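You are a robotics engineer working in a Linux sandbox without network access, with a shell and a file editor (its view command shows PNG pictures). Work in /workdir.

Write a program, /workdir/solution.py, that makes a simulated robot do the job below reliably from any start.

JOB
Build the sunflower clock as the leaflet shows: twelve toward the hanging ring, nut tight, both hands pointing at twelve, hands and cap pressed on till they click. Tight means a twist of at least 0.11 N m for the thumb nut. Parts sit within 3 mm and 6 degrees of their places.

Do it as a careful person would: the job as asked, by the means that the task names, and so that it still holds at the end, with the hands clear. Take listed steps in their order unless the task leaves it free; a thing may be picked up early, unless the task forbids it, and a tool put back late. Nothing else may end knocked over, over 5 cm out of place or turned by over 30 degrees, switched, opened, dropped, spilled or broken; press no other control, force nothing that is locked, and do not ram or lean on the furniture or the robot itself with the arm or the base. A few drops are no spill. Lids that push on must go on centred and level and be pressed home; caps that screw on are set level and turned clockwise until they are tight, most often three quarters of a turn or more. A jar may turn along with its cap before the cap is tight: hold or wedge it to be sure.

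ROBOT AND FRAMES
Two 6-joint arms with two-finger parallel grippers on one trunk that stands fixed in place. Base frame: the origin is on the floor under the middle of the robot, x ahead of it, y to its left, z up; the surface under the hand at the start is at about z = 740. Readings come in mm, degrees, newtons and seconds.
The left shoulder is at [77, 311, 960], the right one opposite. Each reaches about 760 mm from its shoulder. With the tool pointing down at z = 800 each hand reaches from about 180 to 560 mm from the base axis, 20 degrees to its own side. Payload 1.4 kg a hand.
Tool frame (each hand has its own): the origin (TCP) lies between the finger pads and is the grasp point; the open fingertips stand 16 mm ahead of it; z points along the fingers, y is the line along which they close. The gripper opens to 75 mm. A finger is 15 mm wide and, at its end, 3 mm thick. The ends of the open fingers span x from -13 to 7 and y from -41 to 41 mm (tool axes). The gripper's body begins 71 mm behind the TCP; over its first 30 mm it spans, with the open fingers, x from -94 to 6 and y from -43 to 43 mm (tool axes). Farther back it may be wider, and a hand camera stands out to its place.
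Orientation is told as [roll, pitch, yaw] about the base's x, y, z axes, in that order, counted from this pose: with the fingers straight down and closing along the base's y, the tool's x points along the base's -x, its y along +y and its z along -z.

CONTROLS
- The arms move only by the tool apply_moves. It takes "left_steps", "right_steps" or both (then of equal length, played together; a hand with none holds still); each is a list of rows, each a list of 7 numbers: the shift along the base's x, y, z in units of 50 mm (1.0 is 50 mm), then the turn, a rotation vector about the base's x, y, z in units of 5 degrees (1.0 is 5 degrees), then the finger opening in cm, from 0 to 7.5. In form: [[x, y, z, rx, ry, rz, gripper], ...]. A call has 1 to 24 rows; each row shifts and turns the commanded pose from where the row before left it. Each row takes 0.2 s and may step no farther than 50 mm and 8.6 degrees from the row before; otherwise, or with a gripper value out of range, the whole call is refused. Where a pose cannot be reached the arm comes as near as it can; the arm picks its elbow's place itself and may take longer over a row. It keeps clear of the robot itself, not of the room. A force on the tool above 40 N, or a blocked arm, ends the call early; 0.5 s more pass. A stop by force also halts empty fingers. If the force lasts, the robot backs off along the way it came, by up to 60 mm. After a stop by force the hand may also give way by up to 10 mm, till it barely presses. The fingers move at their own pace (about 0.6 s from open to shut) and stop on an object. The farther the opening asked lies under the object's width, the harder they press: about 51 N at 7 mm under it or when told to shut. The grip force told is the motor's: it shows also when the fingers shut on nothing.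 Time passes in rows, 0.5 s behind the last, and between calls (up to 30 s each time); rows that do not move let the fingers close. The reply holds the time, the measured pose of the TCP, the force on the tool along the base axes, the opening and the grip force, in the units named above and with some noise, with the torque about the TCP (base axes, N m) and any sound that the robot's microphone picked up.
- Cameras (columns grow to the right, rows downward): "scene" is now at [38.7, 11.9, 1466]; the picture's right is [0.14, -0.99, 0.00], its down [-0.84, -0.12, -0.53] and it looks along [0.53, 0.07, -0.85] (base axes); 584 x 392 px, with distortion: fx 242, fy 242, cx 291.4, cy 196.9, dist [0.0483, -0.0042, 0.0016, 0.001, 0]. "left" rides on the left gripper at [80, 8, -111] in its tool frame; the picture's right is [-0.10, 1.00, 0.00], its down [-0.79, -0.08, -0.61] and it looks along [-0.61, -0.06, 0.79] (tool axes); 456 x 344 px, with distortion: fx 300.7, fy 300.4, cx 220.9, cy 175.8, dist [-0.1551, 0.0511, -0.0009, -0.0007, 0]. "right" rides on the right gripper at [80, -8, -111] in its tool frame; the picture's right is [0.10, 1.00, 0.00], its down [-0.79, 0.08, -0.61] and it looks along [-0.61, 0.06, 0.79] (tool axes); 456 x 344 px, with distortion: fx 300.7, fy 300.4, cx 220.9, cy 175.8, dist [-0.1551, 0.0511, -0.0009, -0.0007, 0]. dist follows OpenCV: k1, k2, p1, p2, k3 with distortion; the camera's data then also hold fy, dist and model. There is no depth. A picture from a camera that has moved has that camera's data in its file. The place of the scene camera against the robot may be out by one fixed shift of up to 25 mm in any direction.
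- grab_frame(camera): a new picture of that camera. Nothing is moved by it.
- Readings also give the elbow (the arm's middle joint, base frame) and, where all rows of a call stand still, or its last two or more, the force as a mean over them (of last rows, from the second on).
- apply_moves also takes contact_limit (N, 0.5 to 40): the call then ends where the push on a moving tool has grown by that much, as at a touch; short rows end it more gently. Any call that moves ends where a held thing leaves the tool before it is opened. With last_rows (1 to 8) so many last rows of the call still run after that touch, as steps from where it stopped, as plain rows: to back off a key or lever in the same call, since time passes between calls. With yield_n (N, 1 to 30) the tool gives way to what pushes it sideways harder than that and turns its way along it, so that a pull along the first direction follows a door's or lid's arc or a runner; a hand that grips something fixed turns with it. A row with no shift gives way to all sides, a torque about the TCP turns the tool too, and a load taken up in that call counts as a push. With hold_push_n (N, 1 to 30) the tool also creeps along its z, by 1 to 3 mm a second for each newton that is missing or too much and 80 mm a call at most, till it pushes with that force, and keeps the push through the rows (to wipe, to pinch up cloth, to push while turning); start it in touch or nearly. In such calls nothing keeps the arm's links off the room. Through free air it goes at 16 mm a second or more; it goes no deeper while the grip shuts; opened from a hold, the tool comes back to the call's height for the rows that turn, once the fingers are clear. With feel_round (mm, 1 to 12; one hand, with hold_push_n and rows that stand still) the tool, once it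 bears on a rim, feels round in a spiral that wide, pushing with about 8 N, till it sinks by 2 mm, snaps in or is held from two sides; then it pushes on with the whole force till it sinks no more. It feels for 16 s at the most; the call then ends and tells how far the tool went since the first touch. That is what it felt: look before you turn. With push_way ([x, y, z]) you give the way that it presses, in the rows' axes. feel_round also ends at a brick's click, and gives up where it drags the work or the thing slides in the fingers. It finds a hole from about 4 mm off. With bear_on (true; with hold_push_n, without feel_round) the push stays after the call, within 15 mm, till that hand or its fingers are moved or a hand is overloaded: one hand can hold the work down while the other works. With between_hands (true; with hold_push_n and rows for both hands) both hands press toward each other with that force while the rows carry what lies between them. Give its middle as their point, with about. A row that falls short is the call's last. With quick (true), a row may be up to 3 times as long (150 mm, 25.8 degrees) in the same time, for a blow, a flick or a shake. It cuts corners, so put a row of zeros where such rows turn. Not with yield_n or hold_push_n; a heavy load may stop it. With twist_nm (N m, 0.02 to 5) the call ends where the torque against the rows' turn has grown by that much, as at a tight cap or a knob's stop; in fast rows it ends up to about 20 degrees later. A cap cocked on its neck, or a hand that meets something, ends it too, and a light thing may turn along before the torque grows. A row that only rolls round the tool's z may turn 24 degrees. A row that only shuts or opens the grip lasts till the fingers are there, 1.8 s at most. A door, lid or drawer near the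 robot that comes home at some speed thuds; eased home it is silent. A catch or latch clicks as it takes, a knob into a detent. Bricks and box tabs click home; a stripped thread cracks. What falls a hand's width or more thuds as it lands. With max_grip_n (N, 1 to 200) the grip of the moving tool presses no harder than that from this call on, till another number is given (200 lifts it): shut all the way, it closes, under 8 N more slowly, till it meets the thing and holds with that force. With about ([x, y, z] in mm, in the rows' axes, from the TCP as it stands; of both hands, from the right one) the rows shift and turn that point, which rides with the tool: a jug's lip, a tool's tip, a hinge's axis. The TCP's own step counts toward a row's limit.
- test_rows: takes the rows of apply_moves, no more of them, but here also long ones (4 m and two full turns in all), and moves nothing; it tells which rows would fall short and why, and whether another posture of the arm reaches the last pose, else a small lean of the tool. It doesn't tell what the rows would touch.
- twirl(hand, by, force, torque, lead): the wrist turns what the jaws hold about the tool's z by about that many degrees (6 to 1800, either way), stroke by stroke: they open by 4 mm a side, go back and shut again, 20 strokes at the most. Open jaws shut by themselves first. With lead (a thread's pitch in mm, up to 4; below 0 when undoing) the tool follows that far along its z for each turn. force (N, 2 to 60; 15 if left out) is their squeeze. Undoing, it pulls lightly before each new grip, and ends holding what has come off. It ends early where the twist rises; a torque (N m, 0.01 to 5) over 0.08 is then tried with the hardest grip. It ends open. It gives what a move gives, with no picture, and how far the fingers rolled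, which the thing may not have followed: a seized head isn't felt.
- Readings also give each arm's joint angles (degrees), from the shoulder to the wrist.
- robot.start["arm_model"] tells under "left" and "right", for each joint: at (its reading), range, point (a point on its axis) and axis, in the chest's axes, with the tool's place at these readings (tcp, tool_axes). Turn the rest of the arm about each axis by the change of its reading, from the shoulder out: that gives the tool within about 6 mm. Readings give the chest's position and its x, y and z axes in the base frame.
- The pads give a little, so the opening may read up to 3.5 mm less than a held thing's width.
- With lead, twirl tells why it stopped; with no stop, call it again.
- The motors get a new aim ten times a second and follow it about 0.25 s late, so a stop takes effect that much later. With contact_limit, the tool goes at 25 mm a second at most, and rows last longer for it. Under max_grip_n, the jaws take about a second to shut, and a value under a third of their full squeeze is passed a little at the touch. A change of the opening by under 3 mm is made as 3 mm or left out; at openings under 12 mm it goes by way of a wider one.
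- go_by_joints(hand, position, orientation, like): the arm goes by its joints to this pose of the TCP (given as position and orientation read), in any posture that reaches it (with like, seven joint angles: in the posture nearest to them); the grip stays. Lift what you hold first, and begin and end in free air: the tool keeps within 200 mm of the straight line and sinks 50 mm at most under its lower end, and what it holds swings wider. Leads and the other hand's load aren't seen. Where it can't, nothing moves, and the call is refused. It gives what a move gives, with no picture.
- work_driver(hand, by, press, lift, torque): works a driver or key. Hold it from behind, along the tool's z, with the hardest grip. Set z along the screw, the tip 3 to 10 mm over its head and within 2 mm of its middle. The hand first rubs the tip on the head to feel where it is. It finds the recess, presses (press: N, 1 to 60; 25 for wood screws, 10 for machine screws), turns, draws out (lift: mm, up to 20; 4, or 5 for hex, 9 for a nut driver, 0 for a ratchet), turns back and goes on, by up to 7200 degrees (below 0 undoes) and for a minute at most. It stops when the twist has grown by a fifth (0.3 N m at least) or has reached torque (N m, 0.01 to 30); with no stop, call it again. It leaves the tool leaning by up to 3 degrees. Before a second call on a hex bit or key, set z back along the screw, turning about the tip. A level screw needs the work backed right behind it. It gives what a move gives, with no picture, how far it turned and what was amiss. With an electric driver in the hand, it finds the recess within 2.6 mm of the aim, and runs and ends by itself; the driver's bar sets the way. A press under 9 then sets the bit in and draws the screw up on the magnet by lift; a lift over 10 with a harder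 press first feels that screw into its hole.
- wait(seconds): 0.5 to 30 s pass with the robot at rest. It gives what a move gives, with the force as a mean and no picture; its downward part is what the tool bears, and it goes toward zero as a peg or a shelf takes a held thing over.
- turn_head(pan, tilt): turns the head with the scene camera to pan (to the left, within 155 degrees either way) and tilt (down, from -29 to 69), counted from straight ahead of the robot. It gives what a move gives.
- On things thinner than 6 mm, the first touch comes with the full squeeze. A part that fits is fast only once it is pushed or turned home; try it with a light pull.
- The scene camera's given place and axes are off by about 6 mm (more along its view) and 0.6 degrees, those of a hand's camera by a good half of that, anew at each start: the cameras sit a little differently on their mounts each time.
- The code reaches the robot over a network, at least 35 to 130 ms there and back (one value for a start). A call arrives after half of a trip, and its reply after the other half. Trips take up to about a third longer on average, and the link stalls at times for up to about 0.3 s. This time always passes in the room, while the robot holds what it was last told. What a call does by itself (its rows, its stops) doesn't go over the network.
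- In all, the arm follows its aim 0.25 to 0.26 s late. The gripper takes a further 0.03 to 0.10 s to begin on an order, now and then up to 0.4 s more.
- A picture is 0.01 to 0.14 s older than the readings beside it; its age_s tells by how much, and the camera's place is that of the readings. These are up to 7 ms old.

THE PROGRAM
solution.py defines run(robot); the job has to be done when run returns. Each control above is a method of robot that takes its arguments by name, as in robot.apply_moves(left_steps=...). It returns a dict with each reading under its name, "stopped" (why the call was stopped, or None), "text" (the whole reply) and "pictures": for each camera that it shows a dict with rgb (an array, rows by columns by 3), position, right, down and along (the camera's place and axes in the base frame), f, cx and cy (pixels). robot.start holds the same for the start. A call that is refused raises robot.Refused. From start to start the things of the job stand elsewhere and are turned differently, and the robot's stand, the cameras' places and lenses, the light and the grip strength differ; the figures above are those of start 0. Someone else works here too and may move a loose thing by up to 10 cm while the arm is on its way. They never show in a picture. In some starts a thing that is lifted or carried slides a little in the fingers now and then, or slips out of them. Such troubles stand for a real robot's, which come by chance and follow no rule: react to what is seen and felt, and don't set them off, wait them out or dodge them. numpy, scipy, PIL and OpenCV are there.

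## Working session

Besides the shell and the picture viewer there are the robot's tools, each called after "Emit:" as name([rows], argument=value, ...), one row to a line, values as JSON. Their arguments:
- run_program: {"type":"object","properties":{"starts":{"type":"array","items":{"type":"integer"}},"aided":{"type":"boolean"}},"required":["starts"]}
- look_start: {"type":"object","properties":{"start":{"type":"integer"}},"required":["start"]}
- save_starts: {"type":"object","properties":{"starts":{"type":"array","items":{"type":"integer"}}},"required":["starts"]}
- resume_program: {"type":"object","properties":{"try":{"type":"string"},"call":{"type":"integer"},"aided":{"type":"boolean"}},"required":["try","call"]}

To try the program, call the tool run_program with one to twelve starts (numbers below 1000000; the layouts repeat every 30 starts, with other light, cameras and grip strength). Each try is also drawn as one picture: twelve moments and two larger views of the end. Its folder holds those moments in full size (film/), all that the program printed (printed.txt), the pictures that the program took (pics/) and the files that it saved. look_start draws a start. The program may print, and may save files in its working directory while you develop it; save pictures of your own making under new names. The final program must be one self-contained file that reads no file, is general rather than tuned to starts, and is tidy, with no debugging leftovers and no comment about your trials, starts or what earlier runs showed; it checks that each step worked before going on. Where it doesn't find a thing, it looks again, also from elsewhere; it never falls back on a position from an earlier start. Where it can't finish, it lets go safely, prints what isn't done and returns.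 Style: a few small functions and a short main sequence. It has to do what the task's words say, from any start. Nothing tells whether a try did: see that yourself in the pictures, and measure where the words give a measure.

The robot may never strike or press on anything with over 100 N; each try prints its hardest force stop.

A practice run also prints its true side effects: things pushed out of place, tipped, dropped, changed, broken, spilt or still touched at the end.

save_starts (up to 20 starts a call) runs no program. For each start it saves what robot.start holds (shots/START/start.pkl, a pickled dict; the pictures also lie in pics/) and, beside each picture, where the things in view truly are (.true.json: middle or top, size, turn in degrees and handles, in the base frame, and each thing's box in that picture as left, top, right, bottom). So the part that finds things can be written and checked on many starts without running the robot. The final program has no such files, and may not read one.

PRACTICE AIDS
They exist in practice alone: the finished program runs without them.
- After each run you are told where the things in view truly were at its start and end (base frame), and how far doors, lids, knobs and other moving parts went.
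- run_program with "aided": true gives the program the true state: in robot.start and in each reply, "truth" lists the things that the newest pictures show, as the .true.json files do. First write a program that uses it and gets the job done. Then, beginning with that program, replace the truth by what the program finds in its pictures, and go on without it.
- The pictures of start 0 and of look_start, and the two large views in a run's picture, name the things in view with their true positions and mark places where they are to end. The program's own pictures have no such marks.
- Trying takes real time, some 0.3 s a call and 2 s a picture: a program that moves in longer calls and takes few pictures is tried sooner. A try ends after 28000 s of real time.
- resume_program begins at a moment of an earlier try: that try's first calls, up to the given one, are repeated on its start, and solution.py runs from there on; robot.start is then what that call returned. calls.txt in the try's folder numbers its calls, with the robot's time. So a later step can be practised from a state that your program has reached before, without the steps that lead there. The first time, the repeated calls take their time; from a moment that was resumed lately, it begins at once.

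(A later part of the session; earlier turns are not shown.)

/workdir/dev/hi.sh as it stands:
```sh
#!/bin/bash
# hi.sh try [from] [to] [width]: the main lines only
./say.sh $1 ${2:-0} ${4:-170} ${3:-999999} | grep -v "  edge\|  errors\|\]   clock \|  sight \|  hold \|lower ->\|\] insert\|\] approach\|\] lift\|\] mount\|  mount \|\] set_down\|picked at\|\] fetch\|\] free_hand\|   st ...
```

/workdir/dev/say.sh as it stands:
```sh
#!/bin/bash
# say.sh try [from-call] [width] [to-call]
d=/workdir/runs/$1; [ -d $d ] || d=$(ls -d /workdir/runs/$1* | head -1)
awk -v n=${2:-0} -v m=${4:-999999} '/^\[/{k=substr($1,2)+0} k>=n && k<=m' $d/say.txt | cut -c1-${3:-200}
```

```bash
cd /workdir/dev; ./say.sh 032_start0 634 220 | grep -v "edge\|errors" | head -40; echo; ./say.sh 032_start1 0 220 | grep -A22 "set_face" | head -70
```

```text
[634 923s]   clock [436.8  11.6 774.8 111.1] d [ 0.3 -1.1  2.6  0.   0.4 -0.1] tilt 0.23 share 0.74 true [430.0, 20.0, 794.0] 21.0 tilt 0
[634 923s]   misfit petal [-0.  -0.3  0.2 -0.9  3.6 -0.1] 0.34 3.72 share 0.8 TRUE [ 0.2 -0.5  0. ] yaw -0 tilt 0
[634 923s] set_petal 
[634 923s] fetch  petal[693.7 471.5 746.8  -1.9] [378.2  73.2 775.1 133.6]
[639 936s]   located petal[688.5 466.1 750.2  -2.5] tilt 0.53 true [689.0, 460.0, 754.0] -3.0 tilt 0
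[643 945s]   located petal[688.6 465.3 751.4  -2.5] tilt 1.97 true [689.0, 460.0, 754.0] -3.0 tilt 0
[647 954s]   located petal[688.9 467.  750.7  -2.4] tilt 0.36 true [689.0, 460.0, 754.0] -3.0 tilt 0
[647 954s]   -> drag L tool[686.8 466.1 773.3 104.7] lean 38 to[550.  394.5 749.   -2.4]
[647 954s] drag petal[688.9 467.  750.7  -2.4] L [686.8 466.1 773.3 -75.3] [550.  394.5 749.   -2.4]
[655 970s]   MISSED in locate the petal is not where it was
[655 970s] free_hand  L
[657 973s] free_hand  R
[659 975s] gather 
[662 979s] survey missing [] tray [538.5 109.6 749.    0.5] clock [436.8  11.6 774.8 111.1] face[ 612.2 -129.6  751.5    0.3] hour hand[ 426.8 -226.3  748.3   -2.2] minute hand[ 544.3 -253.9  749.1    1.5] cap[431.1 359.
[662 979s] set_petal 
[662 979s] fetch  petal[685.  465.3 747.4  -5.7] [378.2  73.2 775.1 133.6]
[665 985s]   located petal[681.8 463.1 751.5  -6.2] tilt 1.76 true [682.0, 456.0, 754.0] -7.0 tilt 0
[669 994s]   located petal[682.4 462.8 750.5  -6.4] tilt 0.43 true [682.0, 456.0, 754.0] -7.0 tilt 0
[673 1003s]   located petal[682.3 461.  751.1  -6.4] tilt 1.85 true [682.0, 456.0, 754.0] -7.0 tilt 0
[673 1003s]   -> drag L tool[681.3 455.4 773.6 -75.8] lean 38 to[550.  394.6 749.   -6.4]
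[673 1003s] drag petal[682.3 461.  751.1  -6.4] L [681.3 455.4 773.6 104.2] [550.  394.6 749.   -6.4]
[681 1019s]   MISSED in locate the petal is not where it was
[681 1019s] free_hand  L
[683 1022s] free_hand  R
[685 1024s] gather 
[688 1029s] survey missing [] tray [535.  109.6 749.    0.8] clock [436.8  11.6 774.8 111.1] face[ 612.2 -129.6  751.5    0.3] hour hand[ 426.8 -226.3  748.3   -2.2] minute hand[ 544.3 -253.9  749.1    1.5] cap[431.1 359
[688 1029s] set_petal 
[688 1029s] fetch  petal[674.6 460.  747.9  -2.7] [378.2  73.2 775.1 133.6]
[691 1034s]   located petal[674.4 458.4 751.3  -3.5] tilt 1.79 true [675.0, 452.0, 754.0] -4.0 tilt 0
[691 1034s]   -> drag L tool[673.4 453.2 773.8 -75.8] lean 38 to[550.  394.6 749.   -3.5]
[691 1034s] drag petal[674.4 458.4 751.3  -3.5] L [673.4 453.2 773.8 104.2] [550.  394.6 749.   -3.5]
[699 1050s]   MISSED in locate the petal is not where it was
[699 1050s] free_hand  L
[701 1053s] free_hand  R
[703 1055s] gather 
[706 1060s] survey missing [] tray [535.2 109.6 749.    0.8] clock [436.8  11.6 774.8 111.1] face[ 612.2 -129.6  751.5    0.3] hour hand[ 426.8 -226.3  748.3   -2.2] minute hand[ 544.3 -253.9  749.1    1.5] cap[431.1 359
[706 1060s] set_petal 
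[706 1060s] fetch  petal[675.7 460.8 747.1  -1.2] [378.2  73.2 775.1 133.6]
[709 1066s]   located petal[673.5 455.6 750.1  -2.9] tilt 0.5 true [673.0, 452.0, 754.0] -3.0 tilt 0
[713 1075s]   located petal[672.5 456.5 750.9  -2.6] tilt 1.84 true [673.0, 452.0, 754.0] -3.0 tilt 0

[793 1185s] set_face 
[793 1185s] fetch  face[ 632.1 -132.9  750.7    0.4] [457.6  12.7 786.3 168.3]
[798 1197s]   located face[ 630.7 -134.9  747.3    0.1] tilt 0.31 true [630.0, -135.0, 758.0] -90.0 tilt 0
[798 1197s]   -> move R tool[ 623.6 -136.7  769.1   15.3] lean 34 to[ 280.  -133.3  740.    90. ]
[798 1197s] lift  face[ 630.7 -134.9  747.3    0.1] R [ 623.6 -136.7  769.1 -164.7]
[800 1200s]   sight face[ 631.2 -136.1  747.3   -0.2] 0.98
[801 1201s]      edge [ -1.81  -3.02 -22.47] 0.0 z -11.26 sh 0.98 lag [-0.1  1.7  0.  -0.7 -0.9  0.5] F [0.  0.7 2.1]
[802 1202s]      edge [-0.11 -2.39 -3.04] 0.0 z -15.4 sh 0.98 lag [-0.1  1.6 -0.  -1.  -0.9  0.5] F [-4.1 -1.8  1.6]
[803 1203s]      edge [ 0.87 -0.48  0.  ] 0.0 z -15.6 sh 0.98 lag [-0.1  1.6  0.1 -1.2 -0.7  0.5] F [-5.1 -1.4  1.4]
[804 1204s]      edge [ 0.   0.  -6.7] 0.0 z -17.29 sh 0.98 lag [ 0.   2.  -0.1 -1.3 -0.8  0.5] F [-5.9 -1.4  2.8]
[805 1205s]   picked at [0.7 0.7 8.6] w 34.2 F [-2.5 -0.4  3.4]
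[806 1205s]   hold [ 7.6  0.5 22.7] d [-0.3  0.7 -1.4 -0.3 -0.   0.5] share 0.92 at [ 630.9 -135.3  747.6    0.3] tilt 0.51 true [630.0, -135.0, 758.0] -90.0 tilt 0
[807 1206s] set_down R [ 280.  -133.3  740.    90. ]
[820 1234s]   MISSED in locate the face is not where it was
[820 1234s] free_hand  L
[822 1237s] free_hand  R
[824 1239s] gather 
[828 1246s] survey missing ['face'] tray [559.3 106.8 749.    0.4] clock [457.6  12.7 776.3 168.3] hour hand[ 448.  -229.5  748.3   -2.9] minute hand[ 564.8 -257.4  749.7    0.6] cap[370.1 437.2 739.3   0.1] thumb nut[51
[831 1251s] survey missing ['face'] tray [559.3 106.8 749.    0.4] clock [457.6  12.7 776.3 168.3] hour hand[ 448.  -229.5  748.3   -2.9] minute hand[ 564.8 -257.4  749.7    0.6] cap[370.1 437.2 739.3   0.1] thumb nut[51
[834 1255s] survey missing ['face'] tray [559.3 106.8 749.    0.4] clock [457.6  12.7 776.3 168.3] hour hand[ 448.  -229.5  748.3   -2.9] minute hand[ 564.8 -257.4  749.7    0.6] cap[370.1 437.2 739.3   0.1] thumb nut[51
[837 1258s] survey missing ['face'] tray [559.3 106.8 749.    0.4] clock [457.6  12.7 776.3 168.3] hour hand[ 448.  -229.5  748.3   -2.9] minute hand[ 564.8 -257.4  749.7    0.6] cap[370.1 437.2 739.3   0.1] thumb nut[51
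[842 1266s] survey missing ['face'] tray [559.3 106.8 749.    0.4] clock [457.6  12.7 776.3 168.3] hour hand[ 448.  -229.5  748.3   -2.9] minute hand[ 564.8 -257.4  749.7    0.6] cap[370.1 437.2 739.3   0.1] thumb nut[51
[845 1270s] survey missing ['face'] tray [559.3 106.8 749.    0.4] clock [457.6  12.7 776.3 168.3] hour hand[ 448.  -229.5  748.3   -2.9] minute hand[ 564.8 -257.4  749.7    0.6] cap[370.1 437.2 739.3   0.1] thumb nut[51
--
[848 1273s] set_face 
[848 1273s] gather 
[851 1276s] survey missing [] tray [559.3 106.9 749.    0.4] clock [457.6  12.7 776.3 168.3] hour hand[ 448.  -229.5  748.3   -2.9] minute hand[ 564.8 -257.4  749.7    0.6] cap[370.1 437.2 739.3   0.1] thumb nut[515.1 52
[851 1276s] fetch  face[ 280.3 -137.8  740.9   90.3] [457.6  12.7 786.3 168.3]
[855 1285s]   MISSED in locate the face is not where it was
[855 1285s] free_hand  L
[857 1288s] free_hand  R
[859 1290s] gather 
[863 1297s] survey missing ['face'] tray [559.4 106.8 749.    0.4] clock [457.6  12.7 776.3 168.3] hour hand[ 448.  -229.5  748.3   -2.9] minute hand[ 564.8 -257.4  749.7    0.6] cap[370.1 437.2 739.3   0.1] thumb nut[51
[866 1302s] survey missing ['face'] tray [559.4 106.8 749.    0.4] clock [457.6  12.7 776.3 168.3] hour hand[ 448.  -229.5  748.3   -2.9] minute hand[ 564.8 -257.4  749.7    0.6] cap[370.1 437.2 739.3   0.1] thumb nut[51
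[869 1306s] survey missing ['face'] tray [559.4 106.8 749.    0.4] clock [457.6  12.7 776.3 168.3] hour hand[ 448.  -229.5  748.3   -2.9] minute hand[ 564.8 -257.4  749.7    0.6] cap[370.1 437.2 739.3   0.1] thumb nut[51
[872 1309s] survey missing ['face'] tray [559.4 106.8 749.    0.4] clock [457.6  12.7 776.3 168.3] hour hand[ 448.  -229.5  748.3   -2.9] minute hand[ 564.8 -257.4  749.7    0.6] cap[370.1 437.2 739.3   0.1] thumb nut[51
[877 1317s] survey missing ['face'] tray [559.4 106.8 749.    0.4] clock [457.6  12.7 776.3 168.3] hour hand[ 448.  -229.5  748.3   -2.9] minute hand[ 564.8 -257.4  749.7    0.6] cap[370.1 437.2 739.3   0.1] thumb nut[51
[880 1321s] survey missing ['face'] tray [559.4 106.8 749.    0.4] clock [457.6  12.7 776.3 168.3] hour hand[ 448.  -229.5  748.3   -2.9] minute hand[ 564.8 -257.4  749.7    0.6] cap[370.1 437.2 739.3   0.1] thumb nut[51
[883 1324s] survey missing ['face'] tray [559.4 106.8 749.    0.4] clock [457.6  12.7 776.3 168.3] hour hand[ 448.  -229.5  748.3   -2.9] minute hand[ 564.8 -257.4  749.7    0.6] cap[370.1 437.2 739.3   0.1] thumb nut[51
[883 1324s] set_face 
[883 1324s] gather 
[886 1328s] survey missing [] tray [559.6 106.7 749.    0.4] clock [457.6  12.7 776.3 168.3] hour hand[ 448.  -229.5  748.3   -2.9] minute hand[ 564.8 -257.4  749.7    0.6] cap[370.1 437.2 739.3   0.1] thumb nut[515.1 52
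[886 1328s] fetch  face[ 280.2 -137.7  741.5   90.3] [457.6  12.7 786.3 168.3]
[890 1336s]   MISSED in locate the face is not where it was
[890 1336s] free_hand  L
[892 1339s] free_hand  R
[894 1341s] gather 
[898 1348s] survey missing ['face'] tray [559.3 106.8 749.    0.5] clock [457.6  12.7 776.3 168.3] hour hand[ 448.  -229.5  748.3   -2.9] minute hand[ 564.8 -257.4  749.7    0.6] cap[370.1 437.2 739.3   0.1] thumb nut[51
[901 1353s] survey missing ['face'] tray [559.3 106.8 749.    0.5] clock [457.6  12.7 776.3 168.3] hour hand[ 448.  -229.5  748.3   -2.9] minute hand[ 564.8 -257.4  749.7    0.6] cap[370.1 437.2 739.3   0.1] thumb nut[51
[904 1356s] survey missing ['face'] tray [559.3 106.8 749.    0.5] clock [457.6  12.7 776.3 168.3] hour hand[ 448.  -229.5  748.3   -2.9] minute hand[ 564.8 -257.4  749.7    0.6] cap[370.1 437.2 739.3   0.1] thumb nut[51
[907 1360s] survey missing ['face'] tray [559.3 106.8 749.    0.5] clock [457.6  12.7 776.3 168.3] hour hand[ 448.  -229.5  748.3   -2.9] minute hand[ 564.8 -257.4  749.7    0.6] cap[370.1 437.2 739.3   0.1] thumb nut[51
[912 1368s] survey missing ['face'] tray [559.3 106.8 749.    0.5] clock [457.6  12.7 776.3 168.3] hour hand[ 448.  -229.5  748.3   -2.9] minute hand[ 564.8 -257.4  749.7    0.6] cap[370.1 437.2 739.3   0.1] thumb nut[51
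[915 1371s] survey missing ['face'] tray [559.3 106.8 749.    0.5] clock [457.6  12.7 776.3 168.3] hour hand[ 448.  -229.5  748.3   -2.9] minute hand[ 564.8 -257.4  749.7    0.6] cap[370.1 437.2 739.3   0.1] thumb nut[51
[918 1375s] survey missing ['face'] tray [559.3 106.8 749.    0.5] clock [457.6  12.7 776.3 168.3] hour hand[ 448.  -229.5  748.3   -2.9] minute hand[ 564.8 -257.4  749.7    0.6] cap[370.1 437.2 739.3   0.1] thumb nut[51
[918 1375s] set_face 
[918 1375s] gather 
[921 1378s] survey missing [] tray [559.4 106.9 749.    0.4] clock [457.6  12.7 776.3 168.3] hour hand[ 448.  -229.5  748.3   -2.9] minute hand[ 564.8 -257.4  749.7    0.6] cap[370.1 437.2 739.3   0.1] thumb nut[515.1 52
[921 1378s] fetch  face[ 280.3 -137.7  741.1   90.2] [457.6  12.7 786.3 168.3]
[925 1386s]   MISSED in locate the face is not where it was
[925 1386s] free_hand  L
[927 1389s] free_hand  R
[929 1391s] gather 
[933 1398s] survey missing ['face'] tray [559.4 106.8 749.    0.4] clock [457.6  12.7 776.3 168.3] hour hand[ 448.  -229.5  748.3   -2.9] minute hand[ 564.8 -257.4  749.7    0.6] cap[370.1 437.2 739.3   0.1] thumb nut[51
[936 1403s] survey missing ['face'] tray [559.4 106.8 749.    0.4] clock [457.6  12.7 776.3 168.3] hour hand[ 448.  -229.5  748.3   -2.9] minute hand[ 564.8 -257.4  749.7    0.6] cap[370.1 437.2 739.3   0.1] thumb nut[51
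[939 1407s] survey missing ['face'] tray [559.4 106.8 749.    0.4] clock [457.6  12.7 776.3 168.3] hour hand[ 448.  -229.5  748.3   -2.9] minute hand[ 564.8 -257.4  749.7    0.6] cap[370.1 437.2 739.3   0.1] thumb nut[51
[942 1410s] survey missing ['face'] tray [559.4 106.8 749.    0.4] clock [457.6  12.7 776.3 168.3] hour hand[ 448.  -229.5  748.3   -2.9] minute hand[ 564.8 -257.4  749.7    0.6] cap[370.1 437.2 739.3   0.1] thumb nut[51
[947 1418s] survey missing ['face'] tray [559.4 106.8 749.    0.4] clock [457.6  12.7 776.3 168.3] hour hand[ 448.  -229.5  748.3   -2.9] minute hand[ 564.8 -257.4  749.7    0.6] cap[370.1 437.2 739.3   0.1] thumb nut[51
[950 1422s] survey missing ['face'] tray [559.4 106.8 749.    0.4] clock [457.6  12.7 776.3 168.3] hour hand[ 448.  -229.5  748.3   -2.9] minute hand[ 564.8 -257.4  749.7    0.6] cap[370.1 437.2 739.3   0.1] thumb nut[51
[953 1425s] survey missing ['face'] tray [559.4 106.8 749.    0.4] clock [457.6  12.7 776.3 168.3] hour hand[ 448.  -229.5  748.3   -2.9] minute hand[ 564.8 -257.4  749.7    0.6] cap[370.1 437.2 739.3   0.1] thumb nut[51
[953 1425s] set_face 
```

```bash
cd /workdir/dev; python fits.py 032_start1 820 855 shape=FACE s=1.5 cols=2; cp /tmp/a.png /tmp/b.png; ./hi.sh 032_start3 40 | head -20; ./hi.sh 032_start8 0 | grep -B3 -A6 "sit right"; ./hi.sh 032_start5 0 | grep -B4 -A8 "left the tool" | head -30
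```

```text
2
[43 64s]   located petal[ 512.4 -119.3  746.7  -88.8] tilt 0.07 true [510.0, -119.0, 754.0] -90.0 tilt 0
[43 64s]   -> move R tool[ 512.6 -128.1  763.5   91.2] lean 10 to[ 295.  -116.3  740.  -120. ]
[55 78s]    >> apply_moves stopped in row 7 (right hand): the held thing left the tool; the commanded pose is now the measured one
[55 78s]   MISSED in set_down the right arm was stopped: stopped in row 7 (right hand): the held thing left the tool; the commanded pose is now the measured one
[59 83s] gather 
[62 89s] survey missing [] tray [560.5 108.7 749.    0.3] clock [555.3 107.3 774.    0.5] face[ 627.5 -140.9  750.4   88.2] petal[232.7 -41.  739.5  50.6] petal[682.8 517
[62 89s] centre_clock 
[62 89s] shift_clock  [460.5  10.  773.    0.5]
[65 95s]   located clock back[555.5 104.1 772.    1. ] tilt 0.03 true [567.0, 105.0, 794.0] -90.0 tilt 0
[65 95s]   -> set L tool[551.4 104.  800.1   1. ] lean 22 to[460.5  10.  773.    0.5]
[77 111s] set_petal 
[77 111s]   MISSED in close_in the petal is out of reach
[81 116s] set_petal 
[81 116s]   MISSED in close_in the petal is out of reach
[85 122s] set_petal 
[85 122s]   MISSED in close_in the petal is out of reach
[89 127s] set_petal 
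[89 127s]   MISSED in close_in the petal is out of reach
[93 132s] set_petal 
[93 132s]   MISSED in close_in the petal is out of reach
[116 178s]   -> set R tool[269.1 -76.9 756.6  90.5] lean 10 to[498.4 -64.6 775.1 -64. ]
[126 191s]   located clock back[460.9  12.9 771.9   3.8] tilt 0.35 true [474.0, 14.0, 794.0] -87.0 tilt 0
[142 203s]   misfit petal [-1.1 -1.6  3.8 -0.2 10.4  1.2] 4.29 10.51 share 0.95 TRUE [-1.4 -2.2  3. ] yaw 2 tilt 11
[142 203s]   MISSED in mount the petal does not sit right
[146 209s] set_petal 
[149 212s]   located petal[497.2 -62.1 774.7 -62.5] tilt 11.31 true [496.0, -63.0, 781.0] -63.0 tilt 11
[149 212s]   -> set R tool[501.  -69.5 789.5 117.5] lean 8 to[498.5 -62.5 772.9 -63.5]
[161 225s]   located clock back[460.6  13.6 772.2   3.9] tilt 0.21 true [474.0, 14.0, 794.0] -87.0 tilt 0
[177 238s]   misfit petal [-0.6 -0.2  0.3  0.1 -0.2  0.2] 0.74 0.3 share 0.98 TRUE [-1.9 -0.9  0. ] yaw 0 tilt 0
[177 238s] set_petal 
[42 64s]   located petal[ 475.3 -129.4  747.5  163.6] tilt 0.17 true [475.0, -129.0, 754.0] 163.0 tilt 0
[42 64s]   -> move R tool[ 466.9 -126.9  764.3  -16.4] lean 10 to[ 295.  -132.2  740.  -120. ]
[65 102s]   located petal[321.  -17.1 740.   49.3] tilt 0.22 true [320.0, -16.0, 745.0] 49.0 tilt 0
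[65 102s]   -> move L tool[325.7 -11.6 756.8  49.3] lean 10 to[250.  -12.2 740.  -90. ]
[76 120s]    >> apply_moves stopped in row 6 (left hand): the held thing left the tool; the commanded pose is now the measured one
[76 120s]   MISSED in set_down the left arm was stopped: stopped in row 6 (left hand): the held thing left the tool; the commanded pose is now the measured one
[80 125s] gather 
[83 131s] survey missing [] tray [560.8 107.7 749.    0.1] clock [555.4 107.4 775.1   0.3] face[ 631.3 -132.4  751.     0.2] petal[ 293.6 -134.   737.8 -120.1] petal[407.
[83 131s] centre_clock 
[83 131s] shift_clock  [460.8  10.  773.    0.3]
[86 138s]   located clock back[556.5 106.6 772.7   0.5] tilt 0.15 true [567.0, 105.0, 794.0] -90.0 tilt 0
[86 138s]   -> set L tool[552.3 106.6 800.8   0.5] lean 22 to[460.8  10.  773.    0.3]
[101 159s] set_petal 
[106 170s]   located petal[247.1  -1.  740.  -92.5] tilt 0.2 true [246.0, -3.0, 745.0] -93.0 tilt 0
```

View /tmp/b.png

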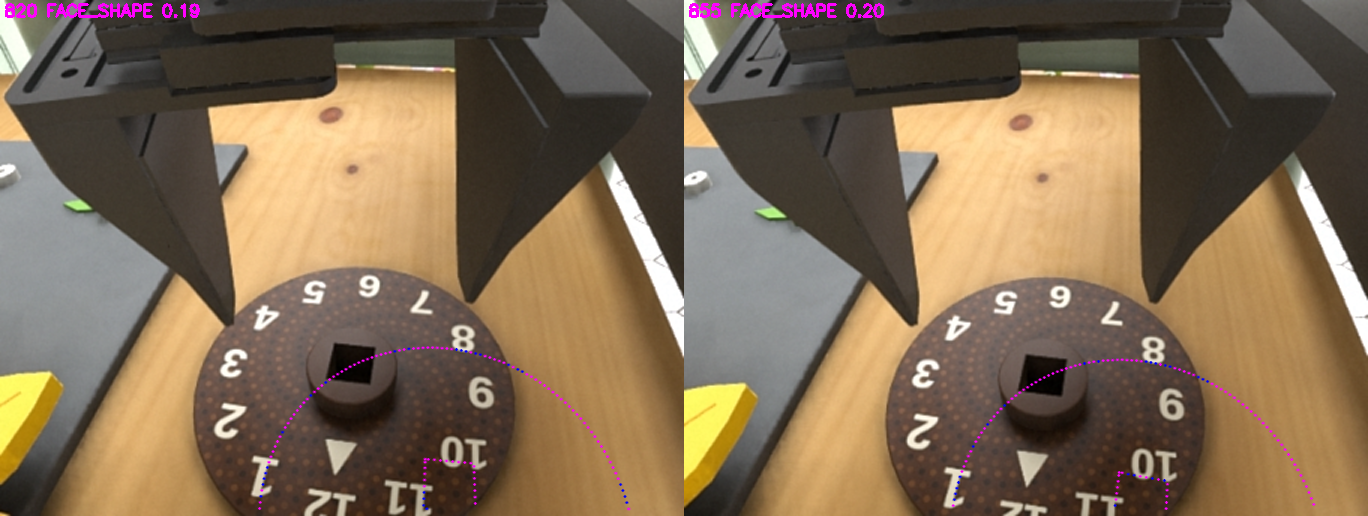

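```bash
cd /workdir; ls; ls src dev 2>/dev/null; wc -l src/*
```

```text
dev
pics
runs
shots
solution.py
src
start0
dev:
an1.py
build.py
cal1.py
cal2.py
cal3.py
cal4.py
cal5.py
clockcal.pkl
crop.py
dq.py
drift.py
e1.py
e10.py
e11.py
e2.py
e3.py
e4.py
e5.py
e6.py
e7.py
e8.py
e9.py
ed.py
em.py
facecal.pkl
fit0.py
fits.py
hi.sh
kin.py
kin0.py
lib.py
mock.py
mont.py
say.sh
shim.py
st.py
starterr.pkl
t1.py
t2.py
traces.py
truecam.py
ts.py
ts2.py
tsurvey.py
util.py

src:
a_geometry.py
b_shapes.py
c_vision.py
d_arm.py
e_bench.py
f_steps.py
  136 src/a_geometry.py
  122 src/b_shapes.py
  270 src/c_vision.py
  188 src/d_arm.py
  363 src/e_bench.py
  333 src/f_steps.py
 1412 total
```

```bash
cd /workdir; cat src/a_geometry.py src/b_shapes.py
```

```text
"""Builds the sunflower clock: petals, face, thumb nut, hour hand, minute hand, cap.

Lengths are in mm and angles in degrees; a pose is a 4 x 4 matrix in the base frame.
"""
import contextlib
import functools
import itertools
from collections import namedtuple
from operator import itemgetter

import cv2
import numpy as np
from numpy.linalg import inv, norm
from scipy.ndimage import gaussian_filter1d
from scipy.spatial import ConvexHull
from scipy.spatial.transform import Rotation

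TABLE, BOARD = 740.0, 749.0
SIDES = {"left": 1, "right": -1}
second = itemgetter(1)


class Missed(Exception):
    """A step did not work out as it should."""


# ---------------------------------------------------------------- poses and joints

def frame(place=(0, 0, 0), yaw=0.0, pitch=0.0, roll=0.0):
    cy, cp, cr = np.cos(np.radians([yaw, pitch, roll]))
    sy, sp, sr = np.sin(np.radians([yaw, pitch, roll]))
    return np.array([[cy * cp, cy * sp * sr - sy * cr, cy * sp * cr + sy * sr, place[0]],
                     [sy * cp, sy * sp * sr + cy * cr, sy * sp * cr - cy * sr, place[1]],
                     [-sp, cp * sr, cp * cr, place[2]], [0, 0, 0, 1]])


FLIP = frame(pitch=180)
TIP = np.array([2.0, 0, 16])  # middle of the fingertips in the tool frame


def carry(pose, points):
    return np.asarray(points) @ pose[:3, :3].T + pose[:3, 3]


def raised(pose, height):
    return frame((0, 0, height)) @ pose


def level(pose, height):
    return frame((*pose[:2, 3], height), heading(pose))


def unit(vectors):
    return vectors / norm(vectors, axis=-1, keepdims=True)


def wrap(angle, period=360):
    return (angle + period / 2) % period - period / 2


def bearing(vector):
    return np.degrees(np.arctan2(vector[1], vector[0]))


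def heading(pose):
    return bearing(pose[:2, 0])


def tilt(pose):
    return np.degrees(np.arccos(np.clip(pose[2, 2], -1, 1)))


def apart(a, b):
    return norm(a[:2, 3] - b[:2, 3])


def nudge(pose, change):
    """The pose shifted and turned (rotation vector) along its own axes."""
    step = frame(change[:3])
    step[:3, :3] = Rotation.from_rotvec(change[3:], degrees=True).as_matrix()
    return pose @ step


def gap(a, b):
    """The change that nudges pose a into pose b."""
    step = inv(a) @ b
    return np.r_[step[:3, 3], Rotation.from_matrix(step[:3, :3]).as_rotvec(degrees=True)]


def between(a, b, share):
    return nudge(a, share * gap(a, b))


def swung(pose, pivot, place):
    """The pose turned about a pivot till it lies in line with a place."""
    turn = frame(pivot)
    turn[:3, :3] = Rotation.align_vectors([place - pivot], [pose[:3, 3] - pivot])[0].as_matrix()
    return turn @ frame(-pivot) @ pose


def shoulder(side):
    return np.array([60.0, 300 * SIDES[side], 960])


def tool_pose(side, q):
    """Joints: swing, shoulder, elbow, wrist pitch, wrist roll, spin."""
    return (frame(shoulder(side), q[0]) @ frame((20, 0, 0), pitch=q[1]) @ frame((0, 0, 264), pitch=q[2] - 90)
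            @ frame((245, 0, 60), pitch=q[3] - 90) @ frame((0, 0, -74), roll=q[4]) @ frame(yaw=q[5])
            @ frame((-44, 0, -166.3)) @ FLIP)


def joints_for(side, pose):
    """The joints that give a tool pose. The arm is never quite stretched: it falls short instead."""
    wrist = carry(pose, (-44, 0, -166.3)) - shoulder(side)
    swing = bearing(wrist)
    turn = frame(yaw=-swing) @ pose @ FLIP
    pitch = np.arctan2(turn[0, 2], turn[2, 2])
    roll, spin = -np.arcsin(turn[1, 2]), np.arctan2(turn[1, 0], turn[1, 1])
    fore, up = np.hypot(245, 60), wrist[2] + 74 * np.cos(pitch)
    out = min(norm(wrist[:2]) - 20 + 74 * np.sin(pitch), np.sqrt(max(501 ** 2 - up ** 2, 0)))
    bend = np.arccos(np.clip((out ** 2 + up ** 2 - 264 ** 2 - fore ** 2) / (2 * 264 * fore), -1, 1))
    lift = np.arctan2(out, up) - np.arctan2(fore * np.sin(bend), 264 + fore * np.cos(bend))
    elbow = bend + np.arctan2(60, 245)
    return np.r_[swing, np.degrees([lift, elbow, pitch - lift - elbow + np.pi, roll, spin])]


def joint_margin(q):
    """How many degrees the joint nearest to its limit has left."""
    return min(q[1] + 20, q[2] - 43, 160 - q[2], 85 - abs(q[3]), 80 - abs(q[4]), 112 - abs(q[5]))


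def rates(function, at):
    """The Jacobian of a function."""
    base = function(at)
    return np.column_stack([(function(at + 1e-3 * e) - base) * 1e3 for e in np.eye(len(at))])



# ---------------------------------------------------------------- shapes of the parts

class Shape:
    """A body made of convex solids, each given as (colour, corner points)."""

    def __init__(self, solids, spacing=2.0):
        self.solids = solids
        self.colours = np.array([colour for colour, _ in solids])
        self.points = np.vstack([points for _, points in solids])
        self.radius = norm(self.points, axis=1).max()
        hulls = [ConvexHull(points) for _, points in solids]
        planes = [np.unique(hull.equations.round(5), axis=0) for hull in hulls]
        self.first = np.cumsum([0] + [len(p) for p in planes[:-1]])
        self.planes = np.vstack(planes).astype(np.float32)
        self.marks = np.array([[*mark, k] for k, hull in enumerate(hulls) for mark in edge_marks(hull, spacing)])

    def cast(self, eye, rays):
        """Distance and colour of the first solid that each ray meets, in the shape's own axes."""
        normals = self.planes[:, :3]
        slope = rays.astype(np.float32) @ normals.T
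        slope[slope == 0] = 1e-9
        reach = -(normals @ eye + self.planes[:, 3]).astype(np.float32) / slope
        enter = np.maximum.reduceat(np.where(slope < 0, reach, 0), self.first, axis=1)
        leave = np.minimum.reduceat(np.where(slope > 0, reach, np.inf), self.first, axis=1)
        enter[enter >= leave] = np.inf
        return enter.min(1), self.colours[enter.argmin(1)]


def edge_marks(hull, spacing):
    """Points along a solid's edges, each with the edge's direction and its two faces' normals."""
    for i, neighbours in enumerate(hull.neighbors):
        for j in neighbours[neighbours > i]:
            one, other = hull.equations[[i, j], :3]
            if one @ other < 0.9999:
                a, b = hull.points[np.intersect1d(hull.simplices[i], hull.simplices[j])]
                count = max(1, round(norm(b - a) / spacing))
                for share in (np.arange(count) + 0.5) / count:
                    yield [*(a + share * (b - a)), *unit(b - a), *one, *other]


def slab(half_outline, low, high, yaw=0.0):
    """A prism whose outline is mirrored in its x axis."""
    corners = [(x, y * s, z) for x, y in half_outline for s in (1, -1) for z in (low, high)]
    return carry(frame(yaw=yaw), np.unique(corners, axis=0))


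def box(*ranges):
    return np.array(list(itertools.product(*ranges)), float)


def lathe(*profile, sides=24):
    angles = np.arange(sides) * 2 * np.pi / sides
    return np.array([(r * np.cos(a), r * np.sin(a), z) for r, z in profile for a in angles])


def clock_hand(colour, blade, bore):
    return Shape([(colour, lathe((9, 0), (9, 8.5), (8.5, 9))), (colour, slab(blade, 0, 3)),
                  ("hole", lathe((bore, 8.9), (bore, 9.05), sides=12))], 1.5)


@functools.cache
def fingers(opening):
    levels = [(16, -2, 0, 3.0), (-10.5, -27, 0.4, 7.5), (-55, -69, 22, 26)]
    solids = []
    for s in (1, -1):
        rings = [[(x, s * (opening / 2 + y), z) for x, y in ((far, inner), (6, inner), (6, outer), (far, inner + 1))]
                 for z, far, inner, outer in levels]
        solids += [("dark", np.array(rings[0] + rings[1])), ("dark", np.array(rings[1] + rings[2]))]
    return Shape(solids)


PALM = Shape([("palm", box((-94, 10), (-70, 70), (-110, -60)))], 50)
TRAY = Shape([("grey", box((-170, 170), (-420, 420), (TABLE - BOARD, 0)))], 8)
ROUND_TRAY = Shape([("leaflet", box((180, 400), (-215, 215), (0, 300))),
                    ("counter", box((-400, 400), (-900, -585), (0, 220)))], 500)
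STAND = Shape([("stand", box((0, 175), (-700, 700), (0, 895)))], 500)

# The clock's origin is the middle of the star's top, with x toward the hanging ring.
STAR = BOARD + 24
RING = np.array([135.0, 0, -3])
SLOTS = [frame(yaw=22.5 + 45 * k) @ frame((85, 0, 0)) for k in range(8)]
FACE_SEAT, NUT_SEAT, HOUR_SEAT, MINUTE_SEAT, CAP_SEAT = (frame((0, 0, z)) for z in (10, 28, 38.7, 50, 59))
BACK_SHAPE = Shape(
    [("foot", lathe((87, -24), (87, -5.5), sides=32)), ("orange", lathe((98.1, -5.5), (98.1, 0), sides=48)),
     ("green", np.vstack([slab([(33.15, 11.15)], 0, 7.35, 22.5 + 45 * k) for k in range(8)])),
     ("boss", box((-7.8, 7.8), (-7.8, 7.8), (7.35, 23))), ("metal", lathe((4.3, 23), (4.3, 38.7), sides=12)),
     ("metal", lathe((3, 38.7), (3, 50), sides=12)), ("metal", lathe((2, 50), (2, 66), sides=12))]
    + [("orange", slab([(125, 0), (113, 12.4), (102, 20.2), (90, 26.5)], -5.5, 0, 45 * k)) for k in range(8)]
    + [("green", slab([(34.9, 2.4), (59.15, 16.07)], 0, 7.35, 45 * k)) for k in range(8)], 2.5)
PETAL_SHAPE = Shape([
    ("yellow", slab([(-50, 9.85), (-21.6, 6.7)], 0, 10)),
    ("yellow", slab([(-21.6, 11.4), (-8.9, 19.5), (7.9, 22.4), (25.7, 18.4), (40.1, 9), (50, 0)], 0, 10))])
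FACE_SHAPE = Shape([("brown", lathe((66, 0), (66, 5), sides=64)), ("brown", lathe((18, 5), (18, 18))),
                    ("hole", box((-8.4, 8.4), (-8.4, 8.4), (17.9, 18.05)))])
NUT_SHAPE = Shape([("brass", lathe((13.3, 0), (14, 0.7), (14, 8.3), (13.3, 9), sides=32)),
                   ("hole", lathe((5, 8.9), (5, 9.05), sides=16))])
HOUR_SHAPE = clock_hand("green", [(6, 2.9), (24.3, 6), (40, 0)], 3.2)
MINUTE_SHAPE = clock_hand("white", [(6, 3), (38, 4), (60, 0)], 2.2)
CAP_SHAPE = Shape([("red", lathe((7.4, 0), (7.5, 9.2), (4, 12)))], 1.5)
LYING_CAP_SHAPE = Shape([("red", carry(frame((-6, 0, 7.5), pitch=90), CAP_SHAPE.points))], 1.5)

# yaws: the turns to look for; hold: where the fingertips go to grip it; turns: how the hand may stand to it;
# touches: where a fingertip may drag it; entries: the heights over its seat at which it has to find its way in,
# each with the aim that this takes
Part = namedtuple("Part", "name shape colour yaws width hold turns touches entries upright", defaults=[True])
ALL_ROUND, ALONG, ORIGIN = range(0, 360, 15), (0, 180, 155, 205), np.zeros(3)
BACK = Part("clock back", BACK_SHAPE, "green", range(0, 45, 5), 16, np.array([0, 0, 11]), (0, 90, 180, 270),
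            lathe((75, 0), sides=8), [(0, 0)])
PETAL = Part("petal", PETAL_SHAPE, "yellow", ALL_ROUND, 45, np.array([8, 0, 0]), (180, 0),
             np.vstack([box((8, -10, 28, -38), [0], [10]), box([8], (-11, 11), [10])]), [(7.35, 0.6)])
FACE = Part("face", FACE_SHAPE, "brown", [0], 36, np.array([0, 0, 5]), ALL_ROUND, lathe((42, 5), sides=8),
            [(56, 2), (13, 0.5)])
NUT = Part("thumb nut", NUT_SHAPE, "brass", [0], 28, ORIGIN, [0], box([0], [0], [9]), [(38, 1.2), (11.7, 0.6)])
HOUR = Part("hour hand", HOUR_SHAPE, "green", ALL_ROUND, 18, ORIGIN, ALONG, box([0], [0], [9]),
            [(27.3, 0.6), (11.3, 0.4)])
MINUTE = Part("minute hand", MINUTE_SHAPE, "white", range(0, 360, 10), 18, ORIGIN, ALONG, box([0], [0], [9]),
              [(16, 0.4)])
CAP = Part("cap", CAP_SHAPE, "red", [0], 15, ORIGIN, [0], box([0], [0], [12]), [(7, 0.4)])
CAP_ON_SIDE = CAP._replace(shape=LYING_CAP_SHAPE, turns=(0, 180), upright=False)
CAP_ON_TOP = CAP._replace(turns=ALL_ROUND, upright=False)
```

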